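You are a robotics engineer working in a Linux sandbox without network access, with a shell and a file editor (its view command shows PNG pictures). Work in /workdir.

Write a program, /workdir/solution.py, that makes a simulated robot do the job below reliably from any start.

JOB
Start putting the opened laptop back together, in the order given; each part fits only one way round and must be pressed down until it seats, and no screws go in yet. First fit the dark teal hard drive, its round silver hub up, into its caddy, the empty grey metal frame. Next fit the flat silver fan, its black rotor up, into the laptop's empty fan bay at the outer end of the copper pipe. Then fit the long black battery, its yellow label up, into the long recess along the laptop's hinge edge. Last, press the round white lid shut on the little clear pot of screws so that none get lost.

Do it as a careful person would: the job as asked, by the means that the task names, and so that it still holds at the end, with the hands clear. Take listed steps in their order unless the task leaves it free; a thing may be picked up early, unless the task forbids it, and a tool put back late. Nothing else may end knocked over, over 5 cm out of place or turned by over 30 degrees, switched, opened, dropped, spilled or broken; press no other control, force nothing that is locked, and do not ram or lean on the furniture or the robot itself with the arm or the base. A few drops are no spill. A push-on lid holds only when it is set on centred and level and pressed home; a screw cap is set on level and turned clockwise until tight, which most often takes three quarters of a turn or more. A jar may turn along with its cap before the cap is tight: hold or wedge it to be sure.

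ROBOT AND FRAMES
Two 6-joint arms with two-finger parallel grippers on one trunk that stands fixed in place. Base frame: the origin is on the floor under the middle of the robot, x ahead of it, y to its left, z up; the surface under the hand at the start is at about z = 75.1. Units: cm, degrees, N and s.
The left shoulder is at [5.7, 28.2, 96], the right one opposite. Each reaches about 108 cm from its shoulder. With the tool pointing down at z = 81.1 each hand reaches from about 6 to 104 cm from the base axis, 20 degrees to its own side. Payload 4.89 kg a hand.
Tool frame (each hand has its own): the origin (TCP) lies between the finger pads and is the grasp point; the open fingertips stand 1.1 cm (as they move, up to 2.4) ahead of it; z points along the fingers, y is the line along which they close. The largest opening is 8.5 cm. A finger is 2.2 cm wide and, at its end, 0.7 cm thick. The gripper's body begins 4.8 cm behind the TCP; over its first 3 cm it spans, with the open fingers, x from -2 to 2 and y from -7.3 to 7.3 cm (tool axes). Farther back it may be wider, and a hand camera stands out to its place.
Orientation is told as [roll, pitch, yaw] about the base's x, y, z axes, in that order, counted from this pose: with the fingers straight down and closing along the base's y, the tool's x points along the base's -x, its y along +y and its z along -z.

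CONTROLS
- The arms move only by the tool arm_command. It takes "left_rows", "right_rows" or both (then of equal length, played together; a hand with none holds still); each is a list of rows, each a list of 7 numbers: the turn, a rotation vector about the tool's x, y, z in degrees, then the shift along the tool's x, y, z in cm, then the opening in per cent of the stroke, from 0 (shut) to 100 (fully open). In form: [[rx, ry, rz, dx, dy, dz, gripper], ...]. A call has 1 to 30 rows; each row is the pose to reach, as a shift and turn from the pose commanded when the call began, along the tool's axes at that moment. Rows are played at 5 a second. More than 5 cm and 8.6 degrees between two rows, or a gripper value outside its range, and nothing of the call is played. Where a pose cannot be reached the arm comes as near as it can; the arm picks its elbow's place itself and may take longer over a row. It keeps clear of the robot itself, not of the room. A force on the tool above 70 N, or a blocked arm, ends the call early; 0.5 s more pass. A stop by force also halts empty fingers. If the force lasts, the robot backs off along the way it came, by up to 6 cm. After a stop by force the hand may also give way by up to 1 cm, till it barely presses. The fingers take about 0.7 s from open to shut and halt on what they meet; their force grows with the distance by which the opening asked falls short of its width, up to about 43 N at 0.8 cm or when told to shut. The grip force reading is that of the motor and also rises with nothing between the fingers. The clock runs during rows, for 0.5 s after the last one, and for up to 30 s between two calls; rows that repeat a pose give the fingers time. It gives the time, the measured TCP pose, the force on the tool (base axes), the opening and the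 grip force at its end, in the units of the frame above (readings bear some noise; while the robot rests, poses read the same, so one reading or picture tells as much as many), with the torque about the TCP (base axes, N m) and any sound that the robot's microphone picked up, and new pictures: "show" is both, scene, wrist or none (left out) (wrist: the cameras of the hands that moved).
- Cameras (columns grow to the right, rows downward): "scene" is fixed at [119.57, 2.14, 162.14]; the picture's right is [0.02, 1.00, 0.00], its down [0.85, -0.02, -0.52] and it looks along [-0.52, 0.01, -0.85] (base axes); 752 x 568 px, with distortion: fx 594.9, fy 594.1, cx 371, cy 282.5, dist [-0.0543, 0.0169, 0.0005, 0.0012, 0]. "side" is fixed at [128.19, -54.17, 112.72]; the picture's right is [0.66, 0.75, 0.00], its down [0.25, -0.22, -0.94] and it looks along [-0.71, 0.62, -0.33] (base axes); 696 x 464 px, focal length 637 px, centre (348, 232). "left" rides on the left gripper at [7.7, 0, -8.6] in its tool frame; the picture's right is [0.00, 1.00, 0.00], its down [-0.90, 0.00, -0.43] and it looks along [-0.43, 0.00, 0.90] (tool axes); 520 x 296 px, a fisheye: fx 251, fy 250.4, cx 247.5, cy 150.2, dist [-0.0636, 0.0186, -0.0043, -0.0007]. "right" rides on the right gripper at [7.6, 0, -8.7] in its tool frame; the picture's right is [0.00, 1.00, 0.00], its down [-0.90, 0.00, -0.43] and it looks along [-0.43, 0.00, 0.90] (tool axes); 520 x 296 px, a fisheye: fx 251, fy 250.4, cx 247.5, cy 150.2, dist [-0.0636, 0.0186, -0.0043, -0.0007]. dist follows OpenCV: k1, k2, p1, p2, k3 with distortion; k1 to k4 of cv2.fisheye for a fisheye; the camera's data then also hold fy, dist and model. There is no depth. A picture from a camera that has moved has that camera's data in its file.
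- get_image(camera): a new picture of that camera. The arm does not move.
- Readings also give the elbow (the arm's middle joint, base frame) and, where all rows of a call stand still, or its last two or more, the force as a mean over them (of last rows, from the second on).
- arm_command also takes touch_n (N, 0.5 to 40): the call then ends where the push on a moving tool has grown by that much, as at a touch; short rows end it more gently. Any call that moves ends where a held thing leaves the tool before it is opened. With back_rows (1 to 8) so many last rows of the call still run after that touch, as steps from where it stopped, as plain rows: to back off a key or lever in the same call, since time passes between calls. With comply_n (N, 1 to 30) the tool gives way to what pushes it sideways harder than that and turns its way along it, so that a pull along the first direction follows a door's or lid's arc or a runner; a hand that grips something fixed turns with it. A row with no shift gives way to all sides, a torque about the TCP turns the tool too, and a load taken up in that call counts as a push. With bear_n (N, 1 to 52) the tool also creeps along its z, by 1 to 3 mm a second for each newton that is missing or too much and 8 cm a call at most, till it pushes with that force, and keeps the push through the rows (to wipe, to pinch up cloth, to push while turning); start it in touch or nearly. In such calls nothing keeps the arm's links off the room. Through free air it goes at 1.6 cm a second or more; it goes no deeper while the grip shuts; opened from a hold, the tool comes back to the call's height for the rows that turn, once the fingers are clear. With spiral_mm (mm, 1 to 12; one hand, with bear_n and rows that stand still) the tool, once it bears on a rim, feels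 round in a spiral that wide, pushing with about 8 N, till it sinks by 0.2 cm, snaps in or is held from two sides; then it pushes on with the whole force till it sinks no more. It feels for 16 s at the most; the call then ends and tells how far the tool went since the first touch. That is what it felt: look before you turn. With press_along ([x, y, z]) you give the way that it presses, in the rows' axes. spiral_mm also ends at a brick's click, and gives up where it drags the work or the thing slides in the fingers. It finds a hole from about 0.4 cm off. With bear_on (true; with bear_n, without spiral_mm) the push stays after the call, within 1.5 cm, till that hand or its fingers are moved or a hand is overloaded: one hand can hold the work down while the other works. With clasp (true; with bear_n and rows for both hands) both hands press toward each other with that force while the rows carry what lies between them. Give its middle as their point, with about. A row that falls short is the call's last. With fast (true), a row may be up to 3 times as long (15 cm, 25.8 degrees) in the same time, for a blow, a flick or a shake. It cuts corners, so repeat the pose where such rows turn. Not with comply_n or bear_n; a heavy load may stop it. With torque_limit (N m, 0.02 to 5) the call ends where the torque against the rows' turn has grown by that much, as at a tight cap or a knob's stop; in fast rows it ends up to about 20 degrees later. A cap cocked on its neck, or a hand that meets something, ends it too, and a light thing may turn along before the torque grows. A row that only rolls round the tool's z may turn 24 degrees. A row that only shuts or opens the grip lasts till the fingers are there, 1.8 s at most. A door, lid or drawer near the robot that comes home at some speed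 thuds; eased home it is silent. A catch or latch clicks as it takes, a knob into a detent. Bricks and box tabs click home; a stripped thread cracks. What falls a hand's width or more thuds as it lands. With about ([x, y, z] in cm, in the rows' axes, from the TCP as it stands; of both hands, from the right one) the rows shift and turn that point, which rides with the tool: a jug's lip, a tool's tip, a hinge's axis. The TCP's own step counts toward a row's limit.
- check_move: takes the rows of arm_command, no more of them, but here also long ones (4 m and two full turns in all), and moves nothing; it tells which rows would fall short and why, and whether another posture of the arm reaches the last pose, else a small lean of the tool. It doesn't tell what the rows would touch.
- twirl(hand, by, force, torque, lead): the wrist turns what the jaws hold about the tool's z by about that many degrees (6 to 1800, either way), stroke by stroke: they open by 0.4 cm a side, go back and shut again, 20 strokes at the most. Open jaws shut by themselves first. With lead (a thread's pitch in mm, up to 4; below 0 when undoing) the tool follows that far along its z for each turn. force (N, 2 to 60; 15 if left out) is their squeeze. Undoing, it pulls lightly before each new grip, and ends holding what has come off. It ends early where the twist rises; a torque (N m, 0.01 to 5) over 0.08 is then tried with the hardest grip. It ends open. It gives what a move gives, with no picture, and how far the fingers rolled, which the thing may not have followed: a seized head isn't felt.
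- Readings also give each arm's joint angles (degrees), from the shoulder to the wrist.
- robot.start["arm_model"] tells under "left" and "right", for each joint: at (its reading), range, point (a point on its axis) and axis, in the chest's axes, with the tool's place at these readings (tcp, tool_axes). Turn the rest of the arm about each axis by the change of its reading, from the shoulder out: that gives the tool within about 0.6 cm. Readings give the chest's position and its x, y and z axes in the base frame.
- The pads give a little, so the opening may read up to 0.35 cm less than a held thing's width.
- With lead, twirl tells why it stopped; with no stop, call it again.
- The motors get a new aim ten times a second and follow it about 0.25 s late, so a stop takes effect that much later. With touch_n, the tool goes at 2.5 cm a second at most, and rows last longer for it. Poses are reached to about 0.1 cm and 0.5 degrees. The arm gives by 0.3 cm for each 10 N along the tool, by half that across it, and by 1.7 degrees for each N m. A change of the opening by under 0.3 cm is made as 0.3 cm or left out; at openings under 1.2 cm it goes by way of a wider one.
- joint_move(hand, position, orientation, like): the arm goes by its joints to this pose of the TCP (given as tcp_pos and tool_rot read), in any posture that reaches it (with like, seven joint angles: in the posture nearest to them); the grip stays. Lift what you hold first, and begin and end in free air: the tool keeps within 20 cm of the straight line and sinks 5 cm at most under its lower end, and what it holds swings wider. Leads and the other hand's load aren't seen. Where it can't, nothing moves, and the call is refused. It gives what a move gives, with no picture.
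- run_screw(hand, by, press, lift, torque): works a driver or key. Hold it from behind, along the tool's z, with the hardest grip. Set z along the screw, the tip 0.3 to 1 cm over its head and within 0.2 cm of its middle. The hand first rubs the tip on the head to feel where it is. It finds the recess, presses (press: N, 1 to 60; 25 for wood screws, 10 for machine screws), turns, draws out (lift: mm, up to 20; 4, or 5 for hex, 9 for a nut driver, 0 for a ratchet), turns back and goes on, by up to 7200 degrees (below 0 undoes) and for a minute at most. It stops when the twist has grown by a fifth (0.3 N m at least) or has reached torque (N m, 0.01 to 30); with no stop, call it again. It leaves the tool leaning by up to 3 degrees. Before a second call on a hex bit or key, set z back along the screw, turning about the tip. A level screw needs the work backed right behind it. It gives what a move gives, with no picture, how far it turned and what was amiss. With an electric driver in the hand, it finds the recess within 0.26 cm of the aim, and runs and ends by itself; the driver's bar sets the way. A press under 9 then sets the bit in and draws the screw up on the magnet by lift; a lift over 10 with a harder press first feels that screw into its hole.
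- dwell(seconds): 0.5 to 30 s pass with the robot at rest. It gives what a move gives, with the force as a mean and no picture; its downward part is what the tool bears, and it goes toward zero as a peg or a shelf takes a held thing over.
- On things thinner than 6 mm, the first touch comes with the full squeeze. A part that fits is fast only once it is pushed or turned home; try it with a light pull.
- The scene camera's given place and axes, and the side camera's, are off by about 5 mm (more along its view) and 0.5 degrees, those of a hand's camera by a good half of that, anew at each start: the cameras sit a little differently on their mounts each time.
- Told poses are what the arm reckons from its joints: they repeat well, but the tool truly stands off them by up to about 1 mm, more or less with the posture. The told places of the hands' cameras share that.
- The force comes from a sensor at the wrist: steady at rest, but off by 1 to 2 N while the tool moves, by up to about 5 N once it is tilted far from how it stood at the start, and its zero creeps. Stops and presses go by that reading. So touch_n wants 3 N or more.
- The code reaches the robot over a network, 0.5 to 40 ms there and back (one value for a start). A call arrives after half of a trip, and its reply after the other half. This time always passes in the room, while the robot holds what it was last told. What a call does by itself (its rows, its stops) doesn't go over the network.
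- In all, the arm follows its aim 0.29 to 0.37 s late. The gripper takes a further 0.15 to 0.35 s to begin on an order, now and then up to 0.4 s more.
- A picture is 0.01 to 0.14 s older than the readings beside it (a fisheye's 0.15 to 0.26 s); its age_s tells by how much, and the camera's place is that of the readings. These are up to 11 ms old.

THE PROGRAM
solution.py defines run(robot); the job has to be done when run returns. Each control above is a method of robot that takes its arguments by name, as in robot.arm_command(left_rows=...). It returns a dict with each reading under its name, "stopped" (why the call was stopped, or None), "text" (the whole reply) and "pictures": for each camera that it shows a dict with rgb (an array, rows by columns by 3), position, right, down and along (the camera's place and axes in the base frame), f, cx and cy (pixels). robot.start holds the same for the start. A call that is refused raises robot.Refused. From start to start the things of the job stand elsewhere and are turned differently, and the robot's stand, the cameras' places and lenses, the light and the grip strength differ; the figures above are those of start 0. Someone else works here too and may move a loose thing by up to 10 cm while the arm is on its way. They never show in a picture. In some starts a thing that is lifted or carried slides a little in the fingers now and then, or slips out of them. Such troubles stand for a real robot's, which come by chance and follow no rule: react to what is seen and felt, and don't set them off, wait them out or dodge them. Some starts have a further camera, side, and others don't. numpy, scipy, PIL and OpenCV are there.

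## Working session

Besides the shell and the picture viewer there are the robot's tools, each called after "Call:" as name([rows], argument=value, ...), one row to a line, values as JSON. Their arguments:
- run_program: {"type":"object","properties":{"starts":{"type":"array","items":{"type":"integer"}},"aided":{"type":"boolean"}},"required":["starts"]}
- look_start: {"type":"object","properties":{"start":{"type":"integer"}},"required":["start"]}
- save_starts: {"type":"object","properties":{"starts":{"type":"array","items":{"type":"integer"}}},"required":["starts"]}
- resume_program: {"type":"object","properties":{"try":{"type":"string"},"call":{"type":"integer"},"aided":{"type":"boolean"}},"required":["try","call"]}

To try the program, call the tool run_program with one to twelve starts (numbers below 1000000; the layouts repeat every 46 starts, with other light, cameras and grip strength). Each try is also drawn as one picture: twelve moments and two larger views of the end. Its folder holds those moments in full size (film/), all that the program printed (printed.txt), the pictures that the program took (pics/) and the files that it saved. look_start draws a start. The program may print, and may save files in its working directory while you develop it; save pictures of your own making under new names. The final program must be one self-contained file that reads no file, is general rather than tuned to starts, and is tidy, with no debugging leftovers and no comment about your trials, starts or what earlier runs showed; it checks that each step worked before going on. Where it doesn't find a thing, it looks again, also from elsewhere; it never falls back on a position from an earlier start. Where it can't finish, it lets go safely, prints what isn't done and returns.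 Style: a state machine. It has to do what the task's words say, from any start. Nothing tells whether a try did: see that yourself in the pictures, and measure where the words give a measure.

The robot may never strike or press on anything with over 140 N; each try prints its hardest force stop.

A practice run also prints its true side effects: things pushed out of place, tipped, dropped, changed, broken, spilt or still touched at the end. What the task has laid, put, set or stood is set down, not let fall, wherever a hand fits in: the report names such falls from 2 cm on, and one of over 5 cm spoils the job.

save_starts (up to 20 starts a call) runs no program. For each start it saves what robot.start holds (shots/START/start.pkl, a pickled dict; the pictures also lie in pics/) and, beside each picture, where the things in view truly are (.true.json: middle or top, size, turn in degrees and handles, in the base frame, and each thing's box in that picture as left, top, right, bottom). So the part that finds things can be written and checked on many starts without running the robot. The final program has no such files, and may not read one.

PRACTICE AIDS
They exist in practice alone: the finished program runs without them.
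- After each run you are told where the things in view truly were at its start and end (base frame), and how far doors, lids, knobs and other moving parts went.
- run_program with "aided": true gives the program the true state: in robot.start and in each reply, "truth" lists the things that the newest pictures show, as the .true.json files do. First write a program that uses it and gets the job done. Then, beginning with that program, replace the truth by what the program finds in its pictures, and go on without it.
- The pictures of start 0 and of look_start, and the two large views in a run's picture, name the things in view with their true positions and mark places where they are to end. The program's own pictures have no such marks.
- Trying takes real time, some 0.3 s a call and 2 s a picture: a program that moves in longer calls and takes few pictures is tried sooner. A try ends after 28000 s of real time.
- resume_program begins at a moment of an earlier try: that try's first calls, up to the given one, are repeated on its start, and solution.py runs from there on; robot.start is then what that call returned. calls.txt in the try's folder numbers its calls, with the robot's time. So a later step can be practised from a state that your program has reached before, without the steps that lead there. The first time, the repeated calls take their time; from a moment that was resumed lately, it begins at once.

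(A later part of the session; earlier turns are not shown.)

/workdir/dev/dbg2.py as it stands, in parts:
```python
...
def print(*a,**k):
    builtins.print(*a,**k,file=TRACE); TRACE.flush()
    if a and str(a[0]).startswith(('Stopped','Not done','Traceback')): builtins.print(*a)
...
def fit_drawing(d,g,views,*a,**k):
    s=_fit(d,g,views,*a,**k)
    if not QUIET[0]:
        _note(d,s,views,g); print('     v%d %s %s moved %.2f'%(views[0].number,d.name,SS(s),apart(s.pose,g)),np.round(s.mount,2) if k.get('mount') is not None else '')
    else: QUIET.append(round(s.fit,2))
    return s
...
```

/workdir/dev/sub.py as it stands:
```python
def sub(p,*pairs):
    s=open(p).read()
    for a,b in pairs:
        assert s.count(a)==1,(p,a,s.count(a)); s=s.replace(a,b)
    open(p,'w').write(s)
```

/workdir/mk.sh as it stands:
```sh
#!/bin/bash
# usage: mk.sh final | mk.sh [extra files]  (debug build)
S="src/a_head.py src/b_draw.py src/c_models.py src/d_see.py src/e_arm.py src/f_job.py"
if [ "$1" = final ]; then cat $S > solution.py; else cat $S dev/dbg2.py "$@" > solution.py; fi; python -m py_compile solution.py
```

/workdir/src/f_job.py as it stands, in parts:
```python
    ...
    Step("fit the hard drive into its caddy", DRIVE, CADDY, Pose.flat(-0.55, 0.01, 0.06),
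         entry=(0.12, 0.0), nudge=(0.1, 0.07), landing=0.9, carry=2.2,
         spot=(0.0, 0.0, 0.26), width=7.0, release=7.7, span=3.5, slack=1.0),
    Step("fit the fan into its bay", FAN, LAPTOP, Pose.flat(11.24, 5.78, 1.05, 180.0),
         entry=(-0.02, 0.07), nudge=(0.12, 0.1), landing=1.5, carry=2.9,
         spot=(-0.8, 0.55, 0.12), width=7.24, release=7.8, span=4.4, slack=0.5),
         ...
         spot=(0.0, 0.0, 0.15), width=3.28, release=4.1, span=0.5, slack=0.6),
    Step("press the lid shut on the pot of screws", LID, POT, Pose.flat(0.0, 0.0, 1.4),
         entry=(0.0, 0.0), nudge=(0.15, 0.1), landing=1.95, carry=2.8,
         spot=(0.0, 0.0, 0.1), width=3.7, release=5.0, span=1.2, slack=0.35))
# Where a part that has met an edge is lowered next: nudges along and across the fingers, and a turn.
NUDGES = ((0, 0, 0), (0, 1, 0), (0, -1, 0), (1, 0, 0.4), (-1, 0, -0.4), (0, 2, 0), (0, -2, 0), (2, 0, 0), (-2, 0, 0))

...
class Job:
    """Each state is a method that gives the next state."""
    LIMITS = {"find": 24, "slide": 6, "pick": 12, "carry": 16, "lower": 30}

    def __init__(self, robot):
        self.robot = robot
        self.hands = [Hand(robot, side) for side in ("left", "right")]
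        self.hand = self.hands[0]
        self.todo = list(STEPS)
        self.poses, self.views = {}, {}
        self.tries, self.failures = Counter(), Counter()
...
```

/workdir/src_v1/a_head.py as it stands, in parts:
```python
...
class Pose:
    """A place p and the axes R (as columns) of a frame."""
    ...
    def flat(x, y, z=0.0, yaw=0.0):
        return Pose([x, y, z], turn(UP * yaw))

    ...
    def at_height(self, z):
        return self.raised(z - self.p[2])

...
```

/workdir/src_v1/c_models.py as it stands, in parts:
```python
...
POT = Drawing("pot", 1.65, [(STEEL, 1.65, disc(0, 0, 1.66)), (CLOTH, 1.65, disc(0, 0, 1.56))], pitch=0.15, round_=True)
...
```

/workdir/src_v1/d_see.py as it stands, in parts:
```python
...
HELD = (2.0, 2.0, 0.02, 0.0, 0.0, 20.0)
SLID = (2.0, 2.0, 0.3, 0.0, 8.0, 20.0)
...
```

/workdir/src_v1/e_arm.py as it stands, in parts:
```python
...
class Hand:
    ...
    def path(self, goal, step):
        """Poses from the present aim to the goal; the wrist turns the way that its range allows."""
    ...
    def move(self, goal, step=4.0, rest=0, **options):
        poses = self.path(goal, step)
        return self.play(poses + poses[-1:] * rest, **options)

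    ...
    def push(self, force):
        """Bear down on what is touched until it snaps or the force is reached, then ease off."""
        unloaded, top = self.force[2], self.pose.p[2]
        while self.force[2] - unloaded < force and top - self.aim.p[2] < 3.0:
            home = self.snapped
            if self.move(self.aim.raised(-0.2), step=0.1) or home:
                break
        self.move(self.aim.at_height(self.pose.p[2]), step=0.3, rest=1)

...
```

```bash
cd /workdir && sed -n 331,800p src/f_job.py
```

```text
    def examine(self, drawing, guess):
        """Look at a guessed place from close by; tells whether the thing was found there."""
        step = self.step
        for _ in range(3):
            hands = [hand for hand in (self.hand, *self.hands) if hand.viewpoint(guess.p)]
            if not hands:
                break
            self.use(hands[0])
            view = self.hand.look_from(self.hand.viewpoint(guess.p))
            if drawing is step.holder:
                view.screens = [(step.part, self.poses[step.part])]
            sighting = recognise(drawing, view, guess, loose=drawing is step.part)
            if sighting is None:
                break
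            if apart(sighting.pose, guess) < 3.0:
                self.poses[drawing], self.views[drawing] = sighting.pose, view
                return True
            guess = sighting.pose
        return False

    def examine_laptop(self, drawing, guess):
        """The same from three sides, which also tells how the hand's camera sits on its mount."""
        spots = (((4, 0, 0), -85), ((8, 2, 0), 0), ((0, 3, 0), 85))
        poses = [self.hand.viewpoint(guess(spot), 17.0, swing) for spot, swing in spots]
        if not all(poses):
            return False
        views = [self.hand.look_from(pose) for pose in poses]
        area = [(centre - 4.0, centre + 4.0) for centre in guess.p[:2]]
        guesses = [guess] + [pose for view in views for _, pose in search(drawing, view, area, TABLE_Z, 1)]
        mount = np.zeros(6) if self.hand.mount is None else self.hand.mount
        for pose in guesses:
            sighting = fit_drawing(drawing, pose, views, reaches=(20, 14, 8, 5, 3, 2, 2), mount=mount)
            if sighting.fit > 0.6:
                self.poses[drawing], self.hand.mount = sighting.pose, sighting.mount
                return True
        return False

    def confirm(self, drawing, view, play):
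        """Measure a thing anew near its known pose; tells whether it is still there."""
        sighting = fit_drawing(drawing, self.poses[drawing], [view], play, (8, 4, 2, 2))
        if sighting.fit > GOOD_FIT:
            self.poses[drawing] = sighting.pose
        return sighting.fit > GOOD_FIT

    def confirm_holder(self, view, play, needed=True):
        holder = self.step.holder
        hidden = np.sum(view.shows(self.poses[holder](holder.points))) < 20
        return self.confirm(holder, view, play) or (hidden and not needed)

    # -------------------------------------------------------------- planning

    def seated(self):
        """Where the part belongs. A round part keeps the yaw that it has."""
        seated = self.poses[self.step.holder] @ self.step.seat
        return Pose.flat(*seated.p, self.poses[self.step.part].yaw) if self.step.part.round else seated

    def entry(self):
        return self.seated() @ Pose.flat(*self.step.entry)

    def grips(self):
        yaws, leans = ((range(0, 360, 20), (0,)) if self.step.part.round else
                       ((0, 180), (0, 5, -5, 10, -10, 15, -15) if self.step.part is DRIVE else (0,)))
        return [Grip(self.step, *choice) for choice in product(self.hands, yaws, leans)]

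    def relay(self, taking, fitting):
        """A grip, and a bare place to which it brings the part, from where another grip can go on."""
        drawing, part = self.step.part, self.poses[self.step.part]
        middle = self.hand.viewpoint((part.p + self.seated().p) / 2 * [0.9, 1, 1], 32.0)
        views = list(self.views.values()) + ([self.hand.look_from(middle)] if middle else [])
        floorplan = Floorplan(views, self.poses, drawing)
        places = [Pose.flat(*part.p[:2] + (x, y), TABLE_Z, part.yaw + yaw)
                  for x, y, yaw in product(range(-20, 21, 2), range(-34, 35, 2), (0, 25, -25, 50, -50, 90, -90))]

        def cost(place):
            return (apart(place, part) / 15 + abs(wrap(place.yaw - part.yaw)) / 100
                    - min(3.5, floorplan.clearance(place(np.r_[drawing.rim, drawing.rim / 2]))))

        for place in sorted(places, key=cost):
            for grip in taking:
                if grip.spare(place) > 1.0:
                    if any(other.spare(place) > 1.5 and other.room(place, floorplan) > 0.5 for other in fitting):
                        return grip, place
                    break
        raise Stuck(f"there is no place to hand the {drawing.name} on")

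    def shortest_slide(self, drawing):
        """The least shift of the part or its holder after which a grip has reach and room."""
        step, pose, grips = self.step, self.poses[drawing], self.grips()
        floorplan = Floorplan(self.views.values(), self.poses, drawing)
        wanted = min(0.5, floorplan.clearance(pose(drawing.rim)) - 0.1)
        angles = (90, -90) if drawing is CADDY else range(0, 360, 20)

        def merit(shift):
            moved = pose.moved(shift)
            if floorplan.clearance(moved(drawing.rim)) < wanted:
                return -np.inf
            if drawing is step.holder:
                return max(grip.spare(moved @ step.seat) for grip in grips)
            return max(min(grip.spare(moved) - 1.0, grip.room(moved, floorplan) - 0.3) for grip in grips)

        for distance in np.arange(1.5, 12.1, 0.5) if drawing is not LAPTOP else ():
            shift = max((along(pose.yaw + angle) * distance for angle in angles), key=merit)
            if merit(shift) > 0.4:
                return shift
        raise Stuck(f"the {drawing.name} cannot be brought into reach")

    def fingertip_pose(self, spot, opening, yaws, travel):
        """The most upright way for a hand to set its fingertips on a spot and move them by travel."""
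        for lean in (0, 8, 15, 22, 30):
            poses = [tips_at(spot, yaw, lean, opening) for yaw in yaws]
            for hand in (self.hand, *self.hands):
                usable = [pose for pose in poses if min(hand.spare(pose.raised(2.0)), hand.spare(pose.moved(travel))) > 1.0]
                if usable:
                    return hand, min(usable, key=lambda pose: abs(hand.posture(pose)[2]))
        raise Stuck(f"the {self.step.part.name} or its place is out of reach")

    # -------------------------------------------------------------- handling

    def use(self, hand):
        """Change hands; a camera that is used for the first time is checked against the laptop."""
        if hand is not self.hand:
            self.hand.park()
            self.hand, hand.snapped = hand, self.hand.snapped
            if hand.mount is None:
                self.locate(LAPTOP)

    def check_hold(self):
        self.poses[self.step.part] = self.hand.pose @ self.held
        if self.hand.opening < self.step.width - 0.45:
            raise Slipped

    def haul(self, place, step=2.5):
        """Carry the held part to a pose, a short stretch at a time."""
        goal = place @ self.held.inverse()
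        for _ in range(3):
            poses = self.hand.path(goal, step)
            poses += poses[-1:] * 3
            for first in range(0, len(poses), 8):
                stopped = self.hand.play(poses[first:first + 8])
                if stopped:
                    self.hand.play([self.hand.aim] * 3)
                self.check_hold()
                if stopped:
                    break
            else:
                return

    def look_at_held(self):
        """Measure how the part sits in the fingers; gives the view, in which it hides what lies under it."""
        part, view = self.step.part, self.hand.look()
        self.check_hold()
        sighting = fit_drawing(part, self.poses[part], [view], HELD)
        slid = max((fit_drawing(part, self.hand.pose @ Pose.flat(x, 0) @ self.held, [view], SLID, (16, 10, 6, 3, 2))
                    for x in (0.0, -1.0, 1.0)), key=lambda other: other.fit)
        if slid.fit > sighting.fit + 0.08:
            sighting = slid
        if sighting.fit > GOOD_FIT:
            self.poses[part] = sighting.pose
        self.held = self.hand.pose.inverse() @ self.poses[part]
        view.screens = [(part, self.poses[part])]
        return view


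def run(robot):
    Job(robot).run()
```

```bash
cd /workdir && ls runs | tail -8 && cat dev/dbg2.py && cat dev/sub.py && cat dev/crop.py && cat dev/x3.py
```

```text
013_start32
014_start32
015_start32
016_start32
017_start46
017_start48
017_start50
017_start51


# ---- debugging hooks
import pickle, time, traceback
import builtins
TRACE=open('trace.txt','w'); SUM=[]
def print(*a,**k):
    builtins.print(*a,**k,file=TRACE); TRACE.flush()
    if a and str(a[0]).startswith(('Stopped','Not done','Traceback')): builtins.print(*a)
LOG=[]; TRUE={}; CLOCK=[0.0]; CALLS=[0]
def P(p): return 'None' if p is None else '(%.2f %.2f %.2f | %.2f t%.1f)'%(*p.p,p.yaw,p.tilt)
def SS(s): return 'None' if s is None else '%s fit %.2f shown %.2f'%(P(s.pose),s.fit,s.shown)
def dump(): pickle.dump(LOG,open('log.pkl','wb'))
class Spy:
    def __init__(s,robot): s.r=robot; s.start=robot.start; s.Refused=robot.Refused
    def __getattr__(s,n):
        f=getattr(s.r,n)
        def g(**k):
            r=f(**k); CALLS[0]+=1; CLOCK[0]=r.get('time',CLOCK[0]); s.last=r
            for t in r.get('truth',[]) or []: TRUE[t['name']]=t
            extra=[l[:160] for l in r.get('text','').split('\n') if l.startswith('heard')]
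            if r.get('stopped') and 'by as much as' not in r['stopped']: extra.append('STOP '+r['stopped'][:100])
            if extra: print('      >> t%.0f'%CLOCK[0],*extra)
            return r
        return g
_vinit=View.__init__
def _vi(self,picture,mount=None,tool=None,opening=None):
    _vinit(self,picture,mount,tool,opening); self.number=len(LOG)
    pose=None if tool is None else tool@Pose([0,0,0],FLIP)
    LOG.append(dict(pic=dict(picture,rgb=cv2.imencode('.png',np.asarray(picture['rgb']))[1].tobytes()),mount=mount,pose=pose and (pose.p,pose.R),w=opening,side='',truth=dict(TRUE),fits=[],time=CLOCK[0]))
View.__init__=_vi
_fit=fit_drawing; QUIET=[0]
def _note(d,s,views,g):
    for v in views: LOG[v.number]['fits'].append((d.name,s.pose.p,s.pose.R,s.fit,s.shown,[(x.name,p.p,p.R) for x,p in v.screens],g.p,g.R))
def fit_drawing(d,g,views,*a,**k):
    s=_fit(d,g,views,*a,**k)
    if not QUIET[0]:
        _note(d,s,views,g); print('     v%d %s %s moved %.2f'%(views[0].number,d.name,SS(s),apart(s.pose,g)),np.round(s.mount,2) if k.get('mount') is not None else '')
    else: QUIET.append(round(s.fit,2))
    return s
_rec=recognise
def recognise(d,v,g,loose):
    QUIET[:]=[1]; s=_rec(d,v,g,loose); all_=QUIET[1:]; QUIET[:]=[0]
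    print('     v%d REC %s %s'%(v.number,d.name,SS(s)),all_)
    if s: _note(d,s,[v],g)
    else: LOG[v.number]['miss']=(d.name,g.p,g.R)
    return s
_lah=Job.look_at_held
def _l(self):
    QUIET[:]=[1]; v=_lah(self); all_=QUIET[1:]; QUIET[:]=[0]; d=self.step.part
    print('     v%d HELD %s'%(v.number,P(self.held)),all_); _note(d,Sighting(self.poses[d],max(all_),1),[v],self.poses[d]); return v
Job.look_at_held=_l
def _wrap(name):
    f=getattr(Job,name)
    def g(self):
        print('t%.0f c%d %s %s [%s]'%(CLOCK[0],CALLS[0],name.upper(),self.step.part.name,self.hand.side),end=' ')
        if name=='judge': print('miss',P(self.seated().inverse()@self.poses[self.step.part]),'snapped',self.hand.snapped,end='')
        if name=='pick': print(self.grip.hand.side,self.grip.yaw,self.grip.lean,'spare %.1f %.1f'%(self.grip.spare(self.poses[self.step.part]),self.grip.spare(self.seated())),'aside',P(self.aside),end='')
        if name in('lower','let_go','carry','put_aside'): print('held',P(self.held),'w',self.hand.opening,end='')
        if name=='let_go' and self.held is not None: print(' miss',P(self.seated().inverse()@self.hand.pose@self.held),end='')
        print(); JOB[:]=[self]
        if self.step.part.name not in SUM: SUM.append(self.step.part.name)
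        if name not in('judge','plan','survey'): SUM.append(dict(find='f',slide='SLIDE',pick='p',carry='c',lower='l',put_aside='ASIDE',let_go='g' if self.hand.opening>self.step.width-.45 else 'SLIP',press='P')[name])
        return f(self)
    g.__name__=name; setattr(Job,name,g)
JOB=[]
for _n in 'survey find judge plan slide pick carry lower put_aside let_go press'.split(): _wrap(_n)
_fd=Hand.feel_down
def _f(self,goal,*a,**k):
    t=_fd(self,goal,*a,**k); print('     feel',t,'off goal',P(goal.inverse()@self.pose),'tip %.2f'%(self.tip_z-TABLE_Z),'F',self.force,'w',self.opening); return t
Hand.feel_down=_f
_pu=Hand.push
def _p(self,force):
    z=self.pose.p[2]; Fs=[]; rd=self.read
    def r(reply): rd(reply); Fs.append(round(self.force[2]))
    self.read=r; _pu(self,force); del self.read; print('     push',Fs,'sank %.2f'%(z-self.pose.p[2]),self.snapped)
Hand.push=_p
_run=run
def run(robot):
    try: _run(Spy(robot))
    except Exception: traceback.print_exc(); print(traceback.format_exc())
    finally: print('END t%.0f'%CLOCK[0]); builtins.print(' '.join(SUM)); dump()
def sub(p,*pairs):
    s=open(p).read()
    for a,b in pairs:
        assert s.count(a)==1,(p,a,s.count(a)); s=s.replace(a,b)
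    open(p,'w').write(s)
import sys
ARGS=sys.argv[1:]; sys.argv=['x','x']; __name__='x'
exec(open('/workdir/dev/show.py').read())
L=getlog(ARGS[0]); name=ARGS[2]; half=int(ARGS[3]); f=float(ARGS[4]); ims=[]
for i in eval('['+ARGS[1]+']'):
    e=L[i]; v=mkview(e); F=[x for x in e['fits'] if x[0]==name]
    x=F[-1] if F else (name,*e['miss'][1:],0); pose=Pose(x[1],x[2])
    im=np.ascontiguousarray(viz.up(viz.gam(v.rgb,.9),f))
    if len(ARGS)<6: overlay(v,D[name],pose,f,(255,0,255),im)
    c=v.project(pose([0,0,D[name].top/2])); h=int(half*f)
    im=cv2.getRectSubPix(im,(2*h,2*h),(float(round(c[0]*f)),float(round(c[1]*f))))
    ims.append(viz.lab(im,'%d %.2f'%(i,x[3])))
viz.save('/workdir/tmp/a.png',viz.sheet(ims,max(1,int(1600/ims[0].shape[1]))))

def run(robot):
  try:
    J=Job(Spy(robot)); H=J.hand; H.order=6.0; H.mount=np.array([-0.05,0.02,-0.45,-0.18,0.03,-0.14])
    J.poses={CADDY:Pose.flat(84.88,-.07,75.1,73.15)}; J.held=Pose.flat(-.06,-.01,-1.98,.12); J.grip=Grip(J.step,H,0,0)
    H.move(H.aim,rest=2); J.check_hold()
    for x,y,a in ((0,0,0),(0,.1,0),(0,-.1,0),(0,.2,0),(0,-.2,0),(0,.3,0),(.15,0,0),(.3,0,0),(-.15,0,0),(-.3,0,0),(0,0,1),(0,0,-1),(0,0,2),(0,0,-2)):
        print('--- try',x,y,a)
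        J.haul(J.entry().at_height(TABLE_Z+2.2).moved(along(73)*4),step=1); J.confirm_holder(J.look_at_held(),LYING)
        J.haul(J.entry().at_height(TABLE_Z+2.2),step=1); J.confirm_holder(J.look_at_held(),KNOWN)
        goal=J.entry()@Pose.flat(x,y,0,a)@J.held.inverse()
        H.settle(goal.at_height(H.pose.p[2]-.3)); H.feel_down(goal.raised(-.35),stage=.35)
        print('   M',J.robot.last['left_moment']); H.push(8); print('   after',P(goal.inverse()@H.pose),H.tip_z-TABLE_Z)
        J.haul((H.pose@J.held).at_height(TABLE_Z+2.2),step=.5)
  finally: dump()
```

```bash
cd /workdir && for r in $(ls -d runs/*start46 | tail -1); do echo $r; ls $r; grep -n "" $r/trace.txt | tail -120 | cut -c1-200; done
```

```text
runs/017_start46
calls.txt
film
film.png
log.pkl
pics
printed.txt
solution.py
trace.txt
41:     v16 REC fan (90.96 16.05 75.10 | -89.98 t0.0) fit 0.99 shown 1.00 [1.0, 0.99, 1.0, 0.99, 0.17, 1.0, 0.99, 0.19]
42:     v17 laptop (54.02 14.64 75.10 | -88.55 t0.0) fit 0.93 shown 1.45 moved 0.03 [ 0.15  0.15  0.55  0.11 -0.03 -0.27]
43:t134 c89 JUDGE fan [left] miss (11.72 -31.19 -1.05 | 178.57 t0.0) snapped False
44:t134 c89 PLAN fan [left] 
45:t134 c89 PICK fan [left] left 0 0 spare 2.2 13.7 aside None
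46:     v20 fan (91.05 16.03 75.10 | -89.71 t0.0) fit 0.98 shown 1.00 moved 0.09 
47:     feel True off goal (0.03 0.06 0.36 | 0.11 t0.2) tip -0.02 F [ 0.3 -0.2  0.7] w 8.23
48:     v21 fan (91.05 16.02 75.10 | -89.97 t0.0) fit 0.96 shown 1.00 moved 0.02 
49:     v22 HELD (0.92 -0.51 -1.69 | -0.57 t0.2) [0.92, 0.94, 0.93, 0.94]
50:t158 c103 CARRY fan [left] held (0.92 -0.51 -1.69 | -0.57 t0.2) w 7.25
51:     v23 HELD (0.90 -0.53 -1.69 | -0.67 t0.2) [0.89, 0.95, 0.95, 0.95]
52:     v24 HELD (1.00 -0.57 -1.69 | -2.21 t0.2) [0.83, 0.8, 0.8, 0.8]
53:     v24 laptop (53.96 14.60 75.10 | -88.47 t0.0) fit 0.94 shown 0.39 moved 0.07 
54:t166 c109 LOWER fan [left] held (1.00 -0.57 -1.69 | -2.21 t0.2) w 7.25
55:     v25 HELD (1.00 -0.52 -1.69 | -2.16 t0.2) [0.83, 0.8, 0.8, 0.8]
56:     v25 laptop (53.90 14.61 75.10 | -88.46 t0.0) fit 0.90 shown 0.30 moved 0.07 
57:     feel True off goal (0.01 -0.06 1.11 | -0.30 t0.0) tip 1.98 F [0.4 0.5 0.9] w 7.25
58:t177 c118 LOWER fan [left] held (1.00 -0.52 -1.69 | -2.16 t0.2) w 7.25
59:     v26 HELD (0.98 -0.54 -1.69 | -1.65 t0.2) [0.81, 0.82, 0.82, 0.82]
60:     v26 laptop (53.90 14.61 75.10 | -88.43 t0.0) fit 0.91 shown 0.30 moved 0.00 
61:     feel True off goal (-0.00 0.05 1.09 | 0.18 t0.0) tip 1.96 F [ 0.3 -0.1 -0.3] w 7.25
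62:t188 c127 LOWER fan [left] held (0.98 -0.54 -1.69 | -1.65 t0.2) w 7.25
63:     v27 HELD (1.00 -0.54 -1.69 | -2.06 t0.2) [0.81, 0.82, 0.82, 0.82]
64:     v27 laptop (53.88 14.61 75.10 | -88.41 t0.0) fit 0.88 shown 0.30 moved 0.02 
65:     feel True off goal (-0.03 0.01 1.12 | 0.26 t0.0) tip 1.99 F [0.6 0.4 0.1] w 7.25
66:t199 c136 LOWER fan [left] held (1.00 -0.54 -1.69 | -2.06 t0.2) w 7.25
67:     v28 HELD (0.98 -0.52 -1.68 | -1.90 t0.2) [0.81, 0.82, 0.82, 0.82]
68:     v28 laptop (53.88 14.61 75.10 | -88.40 t0.0) fit 0.89 shown 0.30 moved 0.01 
69:     feel True off goal (-0.03 0.03 0.39 | 0.00 t0.0) tip 1.26 F [ 0.5  0.1 -0.5] w 7.25
70:      >> t213 heard: snap
71:      >> t216 heard: pop
72:     push [2, 5, 11, 0] sank 0.02 False
73:t218 c151 LOWER fan [left] held (0.98 -0.52 -1.68 | -1.90 t0.2) w 7.25
74:     v29 HELD (0.99 -0.56 -1.69 | -0.72 t0.2) [0.76, 0.82, 0.82, 0.82]
75:     v29 laptop (53.89 14.66 75.10 | -88.40 t0.0) fit 0.92 shown 0.30 moved 0.05 
76:     feel True off goal (0.02 -0.02 1.10 | -0.03 t0.0) tip 1.97 F [0.7 0.2 0.5] w 7.25
77:t229 c160 LOWER fan [left] held (0.99 -0.56 -1.69 | -0.72 t0.2) w 7.25
78:     v30 HELD (1.01 -0.54 -1.68 | -0.65 t0.2) [0.82, 0.82, 0.82, 0.82]
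79:     v30 laptop (53.86 14.68 75.10 | -88.38 t0.0) fit 0.92 shown 0.30 moved 0.03 
80:     feel True off goal (-0.00 -0.05 0.46 | 0.13 t0.0) tip 1.32 F [1.  0.1 0.2] w 7.25
81:      >> t243 heard: snap
82:     push [3, 7, 12, 0] sank 0.09 True
83:t246 c174 LET_GO fan [left] held (1.01 -0.54 -1.68 | -0.65 t0.2) w 7.2 miss (-0.07 0.25 0.02 | 0.13 t0.1)
84:t249 c176 FIND fan [left] 
85:     v31 REC fan (59.88 3.53 76.13 | 91.82 t0.4) fit 0.98 shown 1.00 [0.98, 0.98, 0.1, 0.98, 0.11]
86:     v31 laptop (53.85 14.64 75.10 | -88.74 t0.0) fit 0.91 shown 0.39 moved 0.04 
87:t256 c180 JUDGE fan [left] miss (0.00 -0.01 -0.02 | 0.56 t0.4) snapped True
88:Done: fit the fan into its bay
89:t256 c180 FIND battery [left] 
90:     v32 REC battery (68.65 11.52 75.10 | 90.31 t0.0) fit 1.00 shown 1.00 [1.0, 1.0, 1.0, 1.0, 0.26, 0.28, 0.99, 1.0, 0.1]
91:     v33 laptop (53.87 14.65 75.10 | -88.77 t0.0) fit 0.89 shown 1.46 moved 0.03 [ 0.15  0.18  0.54  0.19 -0.06 -0.29]
92:t275 c193 JUDGE battery [left] miss (4.07 4.06 -1.12 | 179.08 t0.0) snapped False
93:t275 c193 PLAN battery [left] 
94:t275 c193 SLIDE battery [left] 
95:     v36 battery (68.63 11.53 75.10 | 90.33 t0.0) fit 0.94 shown 0.67 moved 0.02 
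96:     feel True off goal (-0.01 -0.10 0.44 | -0.11 t0.1) tip 0.94 F [ 0.2 -0.2  0.9] w 7.99
97:t289 c200 FIND battery [left] 
98:     v37 REC battery (70.05 11.76 75.10 | 90.31 t0.0) fit 1.00 shown 1.00 [1.0, 1.0, 1.0, 1.0, 0.16, 0.16, 1.0, 1.0]
99:     v38 laptop (53.87 14.66 75.10 | -88.72 t0.0) fit 0.88 shown 1.46 moved 0.01 [ 0.13  0.18  0.54  0.2  -0.02 -0.33]
100:t309 c214 JUDGE battery [left] miss (3.89 5.46 -1.12 | 179.04 t0.0) snapped False
101:t309 c214 PLAN battery [left] 
102:t309 c214 PICK battery [left] left 180 0 spare 20.6 16.9 aside None
103:     v41 battery (70.10 11.74 75.10 | 90.34 t0.0) fit 1.00 shown 0.87 moved 0.06 
104:     feel True off goal (-0.00 -0.02 0.34 | -0.14 t0.1) tip -0.02 F [0.5 0.1 0.5] w 4.39
105:     v42 battery (70.10 11.73 75.10 | 90.35 t0.0) fit 1.00 shown 0.73 moved 0.01 
106:     v43 HELD (-0.04 0.06 -2.49 | -179.77 t0.1) [1.0, 1.0, 0.89, 0.87]
107:t330 c227 CARRY battery [left] held (-0.04 0.06 -2.49 | -179.77 t0.1) w 3.29
108:     v44 HELD (-0.04 0.07 -2.49 | -179.74 t0.1) [0.99, 1.0, 0.89, 0.88]
109:     v45 HELD (0.03 0.03 -2.49 | -179.69 t0.1) [1.0, 1.0, 0.89, 0.88]
110:     v45 laptop (53.87 14.50 75.10 | -88.67 t0.0) fit 0.88 shown 0.20 moved 0.16 
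111:t338 c233 LOWER battery [left] held (0.03 0.03 -2.49 | -179.69 t0.1) w 3.29
112:     v46 HELD (0.02 0.02 -2.49 | -179.78 t0.1) [1.0, 1.0, 0.89, 0.88]
113:     v46 laptop (53.82 14.62 75.10 | -88.68 t0.0) fit 0.78 shown 0.09 moved 0.13 
114:     feel True off goal (-0.05 -0.04 0.44 | -0.10 t0.1) tip 1.41 F [ 1.   0.  -0.5] w 3.29
115:      >> t354 heard: snap
116:     push [2, 9, 11, 16, 19, 23, 0] sank 0.12 True
117:t357 c248 LET_GO battery [left] held (0.02 0.02 -2.49 | -179.78 t0.1) w 3.29 miss (0.05 -0.01 -0.03 | -0.10 t0.3)
118:t360 c250 FIND battery [left] 
119:     v47 REC battery (64.52 15.47 76.30 | -88.68 t2.9) fit 1.00 shown 1.00 [1.0, 1.0, 0.23, 0.27, 1.0, 0.28]
120:     v47 laptop (53.89 14.59 75.10 | -88.73 t0.0) fit 0.80 shown 0.27 moved 0.07 
121:t366 c254 JUDGE battery [left] miss (-0.01 0.00 0.08 | 0.05 t2.9) snapped True
122:Done: fit the battery into its recess
123:t366 c254 FIND lid [left] 
124:     v48 REC lid (56.94 -17.92 75.10 | 0.00 t0.0) fit 1.00 shown 0.69 [1.0, 1.0, 1.0, 1.0, 0.0, 0.0, 0.68, 1.0, 0.21]
125:     v49 REC pot (60.29 -8.88 75.10 | 0.00 t0.0) fit 1.00 shown 1.00 [1.0, 1.0]
126:t375 c260 JUDGE lid [left] miss (-3.35 -9.03 -1.40 | 0.00 t0.0) snapped False
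127:t375 c260 PLAN lid [left] 
128:t375 c260 PICK lid [left] left 240 0 spare 12.7 16.8 aside None
129:     v50 lid (57.01 -17.93 75.10 | 0.00 t0.0) fit 0.94 shown 0.61 moved 0.06 
130:     feel True off goal (0.03 -0.01 0.39 | 0.20 t0.3) tip -0.02 F [ 0.3 -0.4  0.6] w 4.85
131:     v51 lid (56.99 -17.91 75.10 | 0.00 t0.0) fit 0.85 shown 0.60 moved 0.03 
132:     v52 HELD (0.17 0.02 -2.47 | 119.80 t0.1) [0.72, 0.83, 0.81, 0.0]
133:t393 c273 CARRY lid [left] held (0.17 0.02 -2.47 | 119.80 t0.1) w 3.67
134:     v53 HELD (0.17 0.02 -2.47 | 119.80 t0.1) [0.08, 0.0, 0.12, 0.0]
135:     v54 HELD (0.20 0.03 -2.47 | 119.80 t0.1) [0.97, 1.0, 1.0, 0.0]
136:     v54 pot (60.30 -8.91 75.10 | 0.00 t0.0) fit 0.99 shown 1.00 moved 0.03 
137:t395 c276 LOWER lid [left] held (0.20 0.03 -2.47 | 119.80 t0.1) w 3.67
138:     v55 HELD (0.17 0.06 -2.47 | 119.80 t0.1) [0.94, 1.0, 1.0, 0.0]
139:     v55 pot (60.36 -8.87 75.10 | 0.00 t0.0) fit 1.00 shown 0.35 moved 0.07 
140:     feel True off goal (-0.04 0.02 0.86 | 0.00 t0.0) tip 2.13 F [ 0.1 -0.5  0.7] w 3.67
141:t406 c285 LOWER lid [left] held (0.17 0.06 -2.47 | 119.80 t0.1) w 3.67
142:     v56 HELD (0.18 0.04 -2.47 | 119.80 t0.1) [0.97, 0.97, 0.97, 0.0]
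143:     v56 pot (60.35 -8.88 75.10 | 0.00 t0.0) fit 1.00 shown 0.28 moved 0.01 
144:     feel True off goal (0.03 0.03 0.89 | -0.00 t0.0) tip 2.16 F [ 0.6 -0.5  0.9] w 3.67
145:t413 c291 LOWER lid [left] held (0.18 0.04 -2.47 | 119.80 t0.1) w 3.67
146:     v57 HELD (0.22 0.04 -2.47 | 119.80 t0.1) [0.94, 0.97, 0.97, 0.0]
147:     v57 pot (60.35 -8.89 75.10 | 0.00 t0.0) fit 1.00 shown 0.26 moved 0.02 
148:     feel True off goal (0.01 -0.00 0.86 | -0.00 t0.0) tip 2.14 F [ 0.6 -0.2  0.5] w 3.67
149:t420 c297 LOWER lid [left] held (0.22 0.04 -2.47 | 119.80 t0.1) w 3.67
150:     v58 HELD (0.18 0.05 -2.48 | 119.80 t0.1) [0.94, 0.97, 0.97, 0.0]
151:     v58 pot (60.36 -8.87 75.10 | 0.00 t0.0) fit 1.00 shown 0.24 moved 0.03 
152:     feel True off goal (-0.08 -0.03 0.49 | 0.10 t0.0) tip 1.77 F [ 0.6 -0.3  0.5] w 3.67
153:      >> t437 heard: snap
154:     push [4, 8, 12, 16, 18, 22, 27, 2] sank 0.09 True
155:t440 c313 LET_GO lid [left] held (0.18 0.05 -2.48 | 119.80 t0.1) w 3.67 miss (-0.07 -0.09 0.05 | -0.00 t0.1)
156:t443 c315 FIND lid [left] 
157:     v59 REC lid (60.39 -8.83 76.67 | 0.50 t0.1) fit 1.00 shown 0.69 [1.0, 1.0, 0.0, 0.0, 1.0, 0.23]
158:t449 c319 JUDGE lid [left] miss (0.00 0.00 0.17 | -0.00 t0.1) snapped True
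159:Done: press the lid shut on the pot of screws
160:END t456
```

```bash
cd /workdir && cat dev/show.py && cat dev/vis.py && for r in runs/017_start48 runs/017_start50 runs/017_start51 runs/016_start32; do echo $r; awk '/FIND lid/{f=1} f' $r/trace.txt | cut -c1-150 | grep -v "^t.*LOWER" | head -60; done
```

```text
exec(open('/workdir/dev/vis.py').read())
D={d.name:d for d in (DRIVE,CADDY,FAN,BATTERY,POT,LID,LAPTOP)}
def getlog(run): return pickle.load(open(glob.glob(f'/workdir/runs/{run}*/log.pkl')[0],'rb'))
def mkview(e):
    if isinstance(e['pic']['rgb'],bytes): e['pic']=dict(e['pic'],rgb=cv2.imdecode(np.frombuffer(e['pic']['rgb'],np.uint8),1))
    if e['pose'] is None: return View(e['pic'])
    return View(e['pic'],e['mount'],Pose(*e['pose'])@Pose([0,0,0],FLIP),e['w'])
if __name__=='__main__':
    L=getlog(sys.argv[1]); f=float(sys.argv[3]) if len(sys.argv)>3 else 1.5; ims=[]
    if sys.argv[2]=='list':
        for i,e in enumerate(L): print(i,e['side'],e['time'],[(x[0],round(x[3],2)) for x in e['fits']])
        sys.exit()
    for i in eval('['+sys.argv[2]+']'):
        e=L[i]; v=mkview(e); im=np.ascontiguousarray(viz.up(viz.gam(v.rgb),f))
        if len(sys.argv)<=4:
          for n,p,R,fit,shown,scr,*_ in {x[0]:x for x in e['fits']}.values():
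            v.screens=[(D[a],Pose(b,c)) for a,b,c in scr]; overlay(v,D[n],Pose(p,R),f,(255,0,255) if n not in ('caddy','laptop','pot') else (0,255,0),im)
        ims.append(viz.lab(im,'%d t%.0f '%(i,e['time'])+' '.join('%s %.2f'%(x[0][:4],x[3]) for x in e['fits'][-3:])))
    viz.save('/workdir/tmp/a.png',viz.sheet(ims,max(1,int(1600/ims[0].shape[1]))))
import sys,pickle,json,time,glob; sys.path.insert(0,'/workdir/dev')
for f in ('a_head','b_draw','c_models','d_see'): exec(open(f'/workdir/src/{f}.py').read())
import viz
def truths(k):
    T={}
    for f in glob.glob(f'/workdir/shots/{k}/pics/*.true.json'):
        for t in json.load(open(f))['things']: T[t['name']]=t
    P={}
    def add(d,n,dy=0):
        if n in T: P[d.name]=Pose.flat(*T[n]['centre'][:2],75.1,T[n].get('yaw',0)+dy)
    add(DRIVE,'hard drive');add(CADDY,'drive caddy');add(BATTERY,'laptop battery',180);add(POT,'screw pot');add(LID,'screw pot lid');add(LAPTOP,'opened laptop',180)
    if 'fan rotor' in T: P['fan']=Pose.flat(*T['fan rotor']['centre'][:2],75.1,T.get('laptop fan',{}).get('yaw',-90))
    elif 'hard drive' in P: P['fan']=Pose.flat(*(P['hard drive'].p+[12,-2,0]),-90)
    return P
def overlay(view,d,pose,f=2,col=(255,0,255),im=None):
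    if im is None: im=np.ascontiguousarray(viz.up(viz.gam(view.rgb),f))
    P=pose(d.points); px=view.project(P); sh=view.shows(P)
    for (u,v),s in zip(px,sh):
        u,v=int(round((u+.5)*f-.5)),int(round((v+.5)*f-.5))
        if 0<=u<im.shape[1] and 0<=v<im.shape[0]: im[v,u]=col if s else (0,128,255)
    return im
runs/017_start48
t272 c180 FIND lid [left] 
     v38 REC lid (56.95 -12.97 75.10 | 0.00 t0.0) fit 1.00 shown 0.62 [1.0, 1.0, 1.0, 1.0, 0.04, 0.04, 0.37, 0.0]
     v39 REC pot (60.30 -3.92 75.10 | 0.00 t0.0) fit 1.00 shown 1.00 [0.11, 1.0]
t280 c186 JUDGE lid [left] miss (-3.35 -9.06 -1.40 | 0.00 t0.0) snapped False
t280 c186 PLAN lid [left] 
t280 c186 PICK lid [left] left 240 0 spare 16.4 20.1 aside None
     v40 lid (56.97 -12.99 75.10 | 0.00 t0.0) fit 0.91 shown 0.60 moved 0.02 
     feel True off goal (-0.01 0.01 0.42 | -0.10 t0.1) tip 0.02 F [0.1 0.4 0.5] w 4.81
     v41 lid (56.97 -12.97 75.10 | 0.00 t0.0) fit 0.80 shown 0.60 moved 0.02 
     v42 HELD (-0.03 -0.06 -2.41 | 119.60 t0.4) [0.88, 0.91, 0.91, 0.0]
t299 c199 CARRY lid [left] held (-0.03 -0.06 -2.41 | 119.60 t0.4) w 3.68
     v43 HELD (0.02 -0.09 -2.41 | 119.60 t0.4) [0.72, 0.72, 0.72, 0.0]
     v44 HELD (0.18 0.00 -2.62 | 119.60 t0.4) [0.83, 0.97, 0.94, 0.0]
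     v44 pot (60.35 -3.99 75.10 | 0.00 t0.0) fit 1.00 shown 1.00 moved 0.09 
     v45 HELD (0.18 -0.04 -2.63 | 119.60 t0.4) [1.0, 1.0, 1.0, 0.0]
     v45 pot (60.34 -3.90 75.10 | 0.00 t0.0) fit 1.00 shown 0.35 moved 0.09 
     feel True off goal (-0.02 -0.01 0.84 | -0.00 t0.0) tip 2.26 F [0.1 0.4 0.2] w 3.68
     v46 HELD (0.22 0.01 -2.63 | 119.60 t0.4) [1.0, 1.0, 1.0, 0.0]
     v46 pot (60.35 -3.92 75.10 | 0.00 t0.0) fit 1.00 shown 0.30 moved 0.03 
     feel True off goal (0.05 0.03 0.87 | 0.00 t0.0) tip 2.29 F [0.8 0.6 0.1] w 3.68
     v47 HELD (0.18 -0.03 -2.63 | 119.60 t0.4) [0.97, 1.0, 1.0, 0.0]
     v47 pot (60.33 -3.91 75.10 | 0.00 t0.0) fit 1.00 shown 0.21 moved 0.02 
     feel True off goal (0.02 0.01 0.82 | 0.00 t0.0) tip 2.24 F [0.5 0.1 1.1] w 3.68
     v48 HELD (0.20 0.00 -2.63 | 119.60 t0.4) [1.0, 1.0, 1.0, 0.0]
     v48 pot (60.33 -3.96 75.10 | 0.00 t0.0) fit 1.00 shown 0.32 moved 0.05 
     feel True off goal (0.06 0.07 0.80 | -0.40 t0.0) tip 2.22 F [-0.3  0.   0.5] w 3.68
     v49 HELD (0.18 0.01 -2.63 | 119.60 t0.4) [1.0, 1.0, 1.0, 0.0]
     v49 pot (60.36 -3.94 75.10 | 0.00 t0.0) fit 1.00 shown 0.29 moved 0.04 
     feel True off goal (0.02 -0.00 0.85 | -0.10 t0.0) tip 2.27 F [0.1 0.7 0.2] w 3.68
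     v50 HELD (0.20 -0.03 -2.63 | 119.60 t0.4) [1.0, 1.0, 1.0, 0.0]
     v50 pot (60.35 -3.95 75.10 | 0.00 t0.0) fit 1.00 shown 0.32 moved 0.01 
     feel True off goal (-0.02 -0.02 0.83 | -0.00 t0.0) tip 2.26 F [0.5 0.4 0.6] w 3.68
     v51 HELD (0.20 -0.03 -2.63 | 119.60 t0.4) [1.0, 1.0, 1.0, 0.0]
     v51 pot (60.32 -3.94 75.10 | 0.00 t0.0) fit 1.00 shown 0.34 moved 0.03 
     feel True off goal (-0.04 0.01 0.84 | 0.00 t0.0) tip 2.27 F [ 0.1 -0.6  0.1] w 3.68
     v52 HELD (0.18 -0.04 -2.63 | 119.60 t0.4) [1.0, 1.0, 1.0, 0.0]
     v52 pot (60.32 -3.91 75.10 | 0.00 t0.0) fit 1.00 shown 0.35 moved 0.03 
     feel True off goal (-0.03 0.05 0.46 | -0.00 t0.0) tip 1.89 F [0.7 0.  0.4] w 3.68
      >> t384 heard: snap
     push [4, 8, 12, 14, 18, 22, 26, 2] sank 0.08 True
t388 c274 LET_GO lid [left] held (0.18 -0.04 -2.63 | 119.60 t0.4) w 3.68 miss (-0.09 -0.22 0.03 | 0.00 t0.1)
t391 c276 FIND lid [left] 
     v53 REC lid (60.36 -4.01 76.62 | -0.50 t0.1) fit 1.00 shown 0.66 [1.0, 0.94, 0.05, 0.09, 1.0, 0.44]
t397 c280 JUDGE lid [left] miss (-0.00 0.00 0.12 | -0.00 t0.1) snapped True
Done: press the lid shut on the pot of screws
END t404
runs/017_start50
t588 c359 FIND lid [left] 
     v69 REC lid (61.98 -18.00 75.10 | 0.00 t0.0) fit 1.00 shown 0.66 [1.0, 1.0, 1.0, 1.0, 0.17, 0.0, 0.55, 0.0]
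     v70 REC pot (65.31 -8.94 75.10 | 0.00 t0.0) fit 1.00 shown 1.00 [1.0, 1.0, 0.32]
t596 c365 JUDGE lid [left] miss (-3.33 -9.06 -1.40 | 0.00 t0.0) snapped False
t596 c365 PLAN lid [left] 
t596 c365 PICK lid [left] left 240 0 spare 9.2 13.0 aside None
     v71 lid (62.03 -17.98 75.10 | 0.00 t0.0) fit 0.98 shown 0.60 moved 0.05 
     feel True off goal (-0.01 0.02 0.45 | 0.10 t0.3) tip 0.05 F [ 0.3 -0.6  1.3] w 4.83
     v72 lid (62.02 -17.98 75.10 | 0.00 t0.0) fit 0.89 shown 0.58 moved 0.01 
     v73 HELD (-0.05 -0.01 -2.33 | 120.00 t0.4) [0.89, 0.89, 0.89, 0.0]
t613 c376 CARRY lid [left] held (-0.05 -0.01 -2.33 | 120.00 t0.4) w 3.69
     v74 HELD (-0.05 -0.01 -2.33 | 120.00 t0.4) [0.31, 0.21, 0.31, 0.0]
     v75 HELD (-0.04 0.02 -2.33 | 120.00 t0.4) [0.88, 0.88, 0.88, 0.0]
     v75 pot (65.37 -8.95 75.10 | 0.00 t0.0) fit 1.00 shown 1.00 moved 0.07 
     v76 HELD (0.03 -0.01 -2.43 | 120.00 t0.4) [0.82, 0.91, 0.91, 0.0]
     v76 pot (65.40 -8.89 75.10 | 0.00 t0.0) fit 1.00 shown 0.37 moved 0.07 
     feel True off goal (0.04 0.08 0.63 | 0.00 t0.0) tip 1.86 F [ 0.3 -0.3  1.3] w 3.63
      >> t631 heard: snap
     push [4, 8, 12, 14, 17, 3] sank 0.10 True
t634 c393 LET_GO lid [left] held (0.03 -0.01 -2.43 | 120.00 t0.4) w 3.63 miss (0.10 -0.06 0.18 | 0.00 t0.1)
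t637 c395 FIND lid [left] 
     v77 REC lid (65.43 -8.91 76.67 | 0.00 t0.1) fit 1.00 shown 0.66 [1.0, 0.92, 0.05, 0.07, 1.0, 0.37]
t644 c399 JUDGE lid [left] miss (-0.00 0.00 0.17 | 0.00 t0.1) snapped True
Done: press the lid shut on the pot of screws
END t651
runs/017_start51
t323 c199 FIND lid [left] 
     v45 REC lid (61.97 -17.92 75.10 | 0.00 t0.0) fit 1.00 shown 0.68 [1.0, 1.0, 1.0, 1.0, 0.0, 0.0, 0.58, 0.0]
     v46 REC pot (65.32 -8.91 75.10 | 0.00 t0.0) fit 1.00 shown 1.00 [1.0, 1.0]
t332 c205 JUDGE lid [left] miss (-3.36 -9.01 -1.40 | 0.00 t0.0) snapped False
t332 c205 PLAN lid [left] 
t332 c205 PICK lid [left] left 240 0 spare 9.3 13.0 aside None
     v47 lid (62.02 -17.91 75.10 | 0.00 t0.0) fit 0.87 shown 0.58 moved 0.06 
     feel True off goal (0.03 0.02 0.42 | -0.20 t0.4) tip 0.02 F [0.1 0.2 0.5] w 4.83
     v48 lid (62.05 -17.92 75.10 | 0.00 t0.0) fit 0.76 shown 0.58 moved 0.03 
     v49 HELD (-0.04 -0.00 -2.43 | 119.70 t0.4) [0.86, 0.86, 0.86, 0.0]
t350 c218 CARRY lid [left] held (-0.04 -0.00 -2.43 | 119.70 t0.4) w 3.67
     v50 HELD (0.03 -0.04 -2.43 | 119.70 t0.4) [0.67, 0.67, 0.64, 0.0]
     v51 HELD (0.06 0.00 -2.43 | 119.70 t0.4) [0.91, 0.94, 0.94, 0.0]
     v51 pot (65.35 -8.92 75.10 | 0.00 t0.0) fit 1.00 shown 1.00 moved 0.03 
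     v52 HELD (0.06 0.02 -2.43 | 119.70 t0.4) [0.94, 0.91, 0.94, 0.0]
     v52 pot (65.40 -8.86 75.10 | 0.00 t0.0) fit 1.00 shown 0.31 moved 0.08 
     feel True off goal (-0.03 -0.01 0.71 | 0.00 t0.0) tip 1.94 F [ 0.5 -0.1  1.1] w 3.67
      >> t367 heard: snap
     push [4, 8, 12, 15, 17, 21, 24, 3] sank 0.13 True
t370 c235 LET_GO lid [left] held (0.06 0.02 -2.43 | 119.70 t0.4) w 3.67 miss (-0.00 0.06 0.23 | -0.00 t0.1)
t373 c237 FIND lid [left] 
     v53 REC lid (65.42 -8.79 76.62 | -0.00 t0.1) fit 1.00 shown 0.66 [1.0, 0.65, 1.0, 0.47]
t379 c241 JUDGE lid [left] miss (-0.00 0.00 0.12 | 0.00 t0.1) snapped True
Done: press the lid shut on the pot of screws
END t386
runs/016_start32awk: fatal: cannot open file `runs/016_start32/trace.txt' for reading: No such file or directory
```

```bash
cd /workdir && cat > tmp/e1.py <<'EOF'
import sys; sys.path.insert(0,'dev')
from sub import sub
sub('src/f_job.py',
 ("entry=(0.12, 0.0), nudge=(0.1, 0.07)","entry=(0.2, 0.0), nudge=(0.15, 0.07)"),
 ("entry=(-0.02, 0.07), nudge=(0.12, 0.1)","entry=(0.05, 0.07), nudge=(0.1, 0.1)"),
 ("LID, POT, Pose.flat(0.0, 0.0, 1.4)","LID, POT, Pose.flat(0.0, 0.0, 1.5)"),
 ("entry=(0.0, 0.0), nudge=(0.15, 0.1), landing=1.95","entry=(0.0, 0.0), nudge=(0.13, 0.1), landing=1.98"),
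 ("NUDGES = ((0, 0, 0), (0, 1, 0), (0, -1, 0), (1, 0, 0.4), (-1, 0, -0.4), (0, 2, 0), (0, -2, 0), (2, 0, 0), (-2, 0, 0))",
  "NUDGES = ((0, 0, 0), (1, 0, 0), (-1, 0, 0), (0, 1, 0), (0, -1, 0), (1, 1, 0.5), (1, -1, -0.5),\n          (-1, 1, -0.5), (-1, -1, 0.5), (2, 0, 0), (-2, 0, 0), (0, 2, 0), (0, -2, 0))"),
 ('''        slid = max((fit_drawing(part, self.hand.pose @ Pose.flat(x, 0) @ self.held, [view], SLID, (16, 10, 6, 3, 2))
                    for x in (0.0, -1.0, 1.0)), key=lambda other: other.fit)
''','''        play = HELD if part.round else SLID         # an arc alone does not tell how far away it is
        slid = max((fit_drawing(part, self.hand.pose @ Pose.flat(x, 0) @ self.held, [view], play, (16, 10, 6, 3, 2))
                    for x in (0.0, -1.0, 1.0)), key=lambda other: other.fit)
'''),
 ('"lower": 30}','"lower": 40}'))
sub('src/e_arm.py',
 ("self.move(self.aim.at_height(self.pose.p[2]), step=0.3, rest=1)","self.move(self.aim.at_height(max(self.aim.p[2], self.pose.p[2] - 0.15)), step=0.3, rest=1)"))
EOF
python tmp/e1.py && ./mk.sh; python - <<'EOF'
print([(n,n%46) for n in (58,71,73,91,57,63,69,83,89,79,80,81)])
EOF
```

```text
[(58, 12), (71, 25), (73, 27), (91, 45), (57, 11), (63, 17), (69, 23), (83, 37), (89, 43), (79, 33), (80, 34), (81, 35)]
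```

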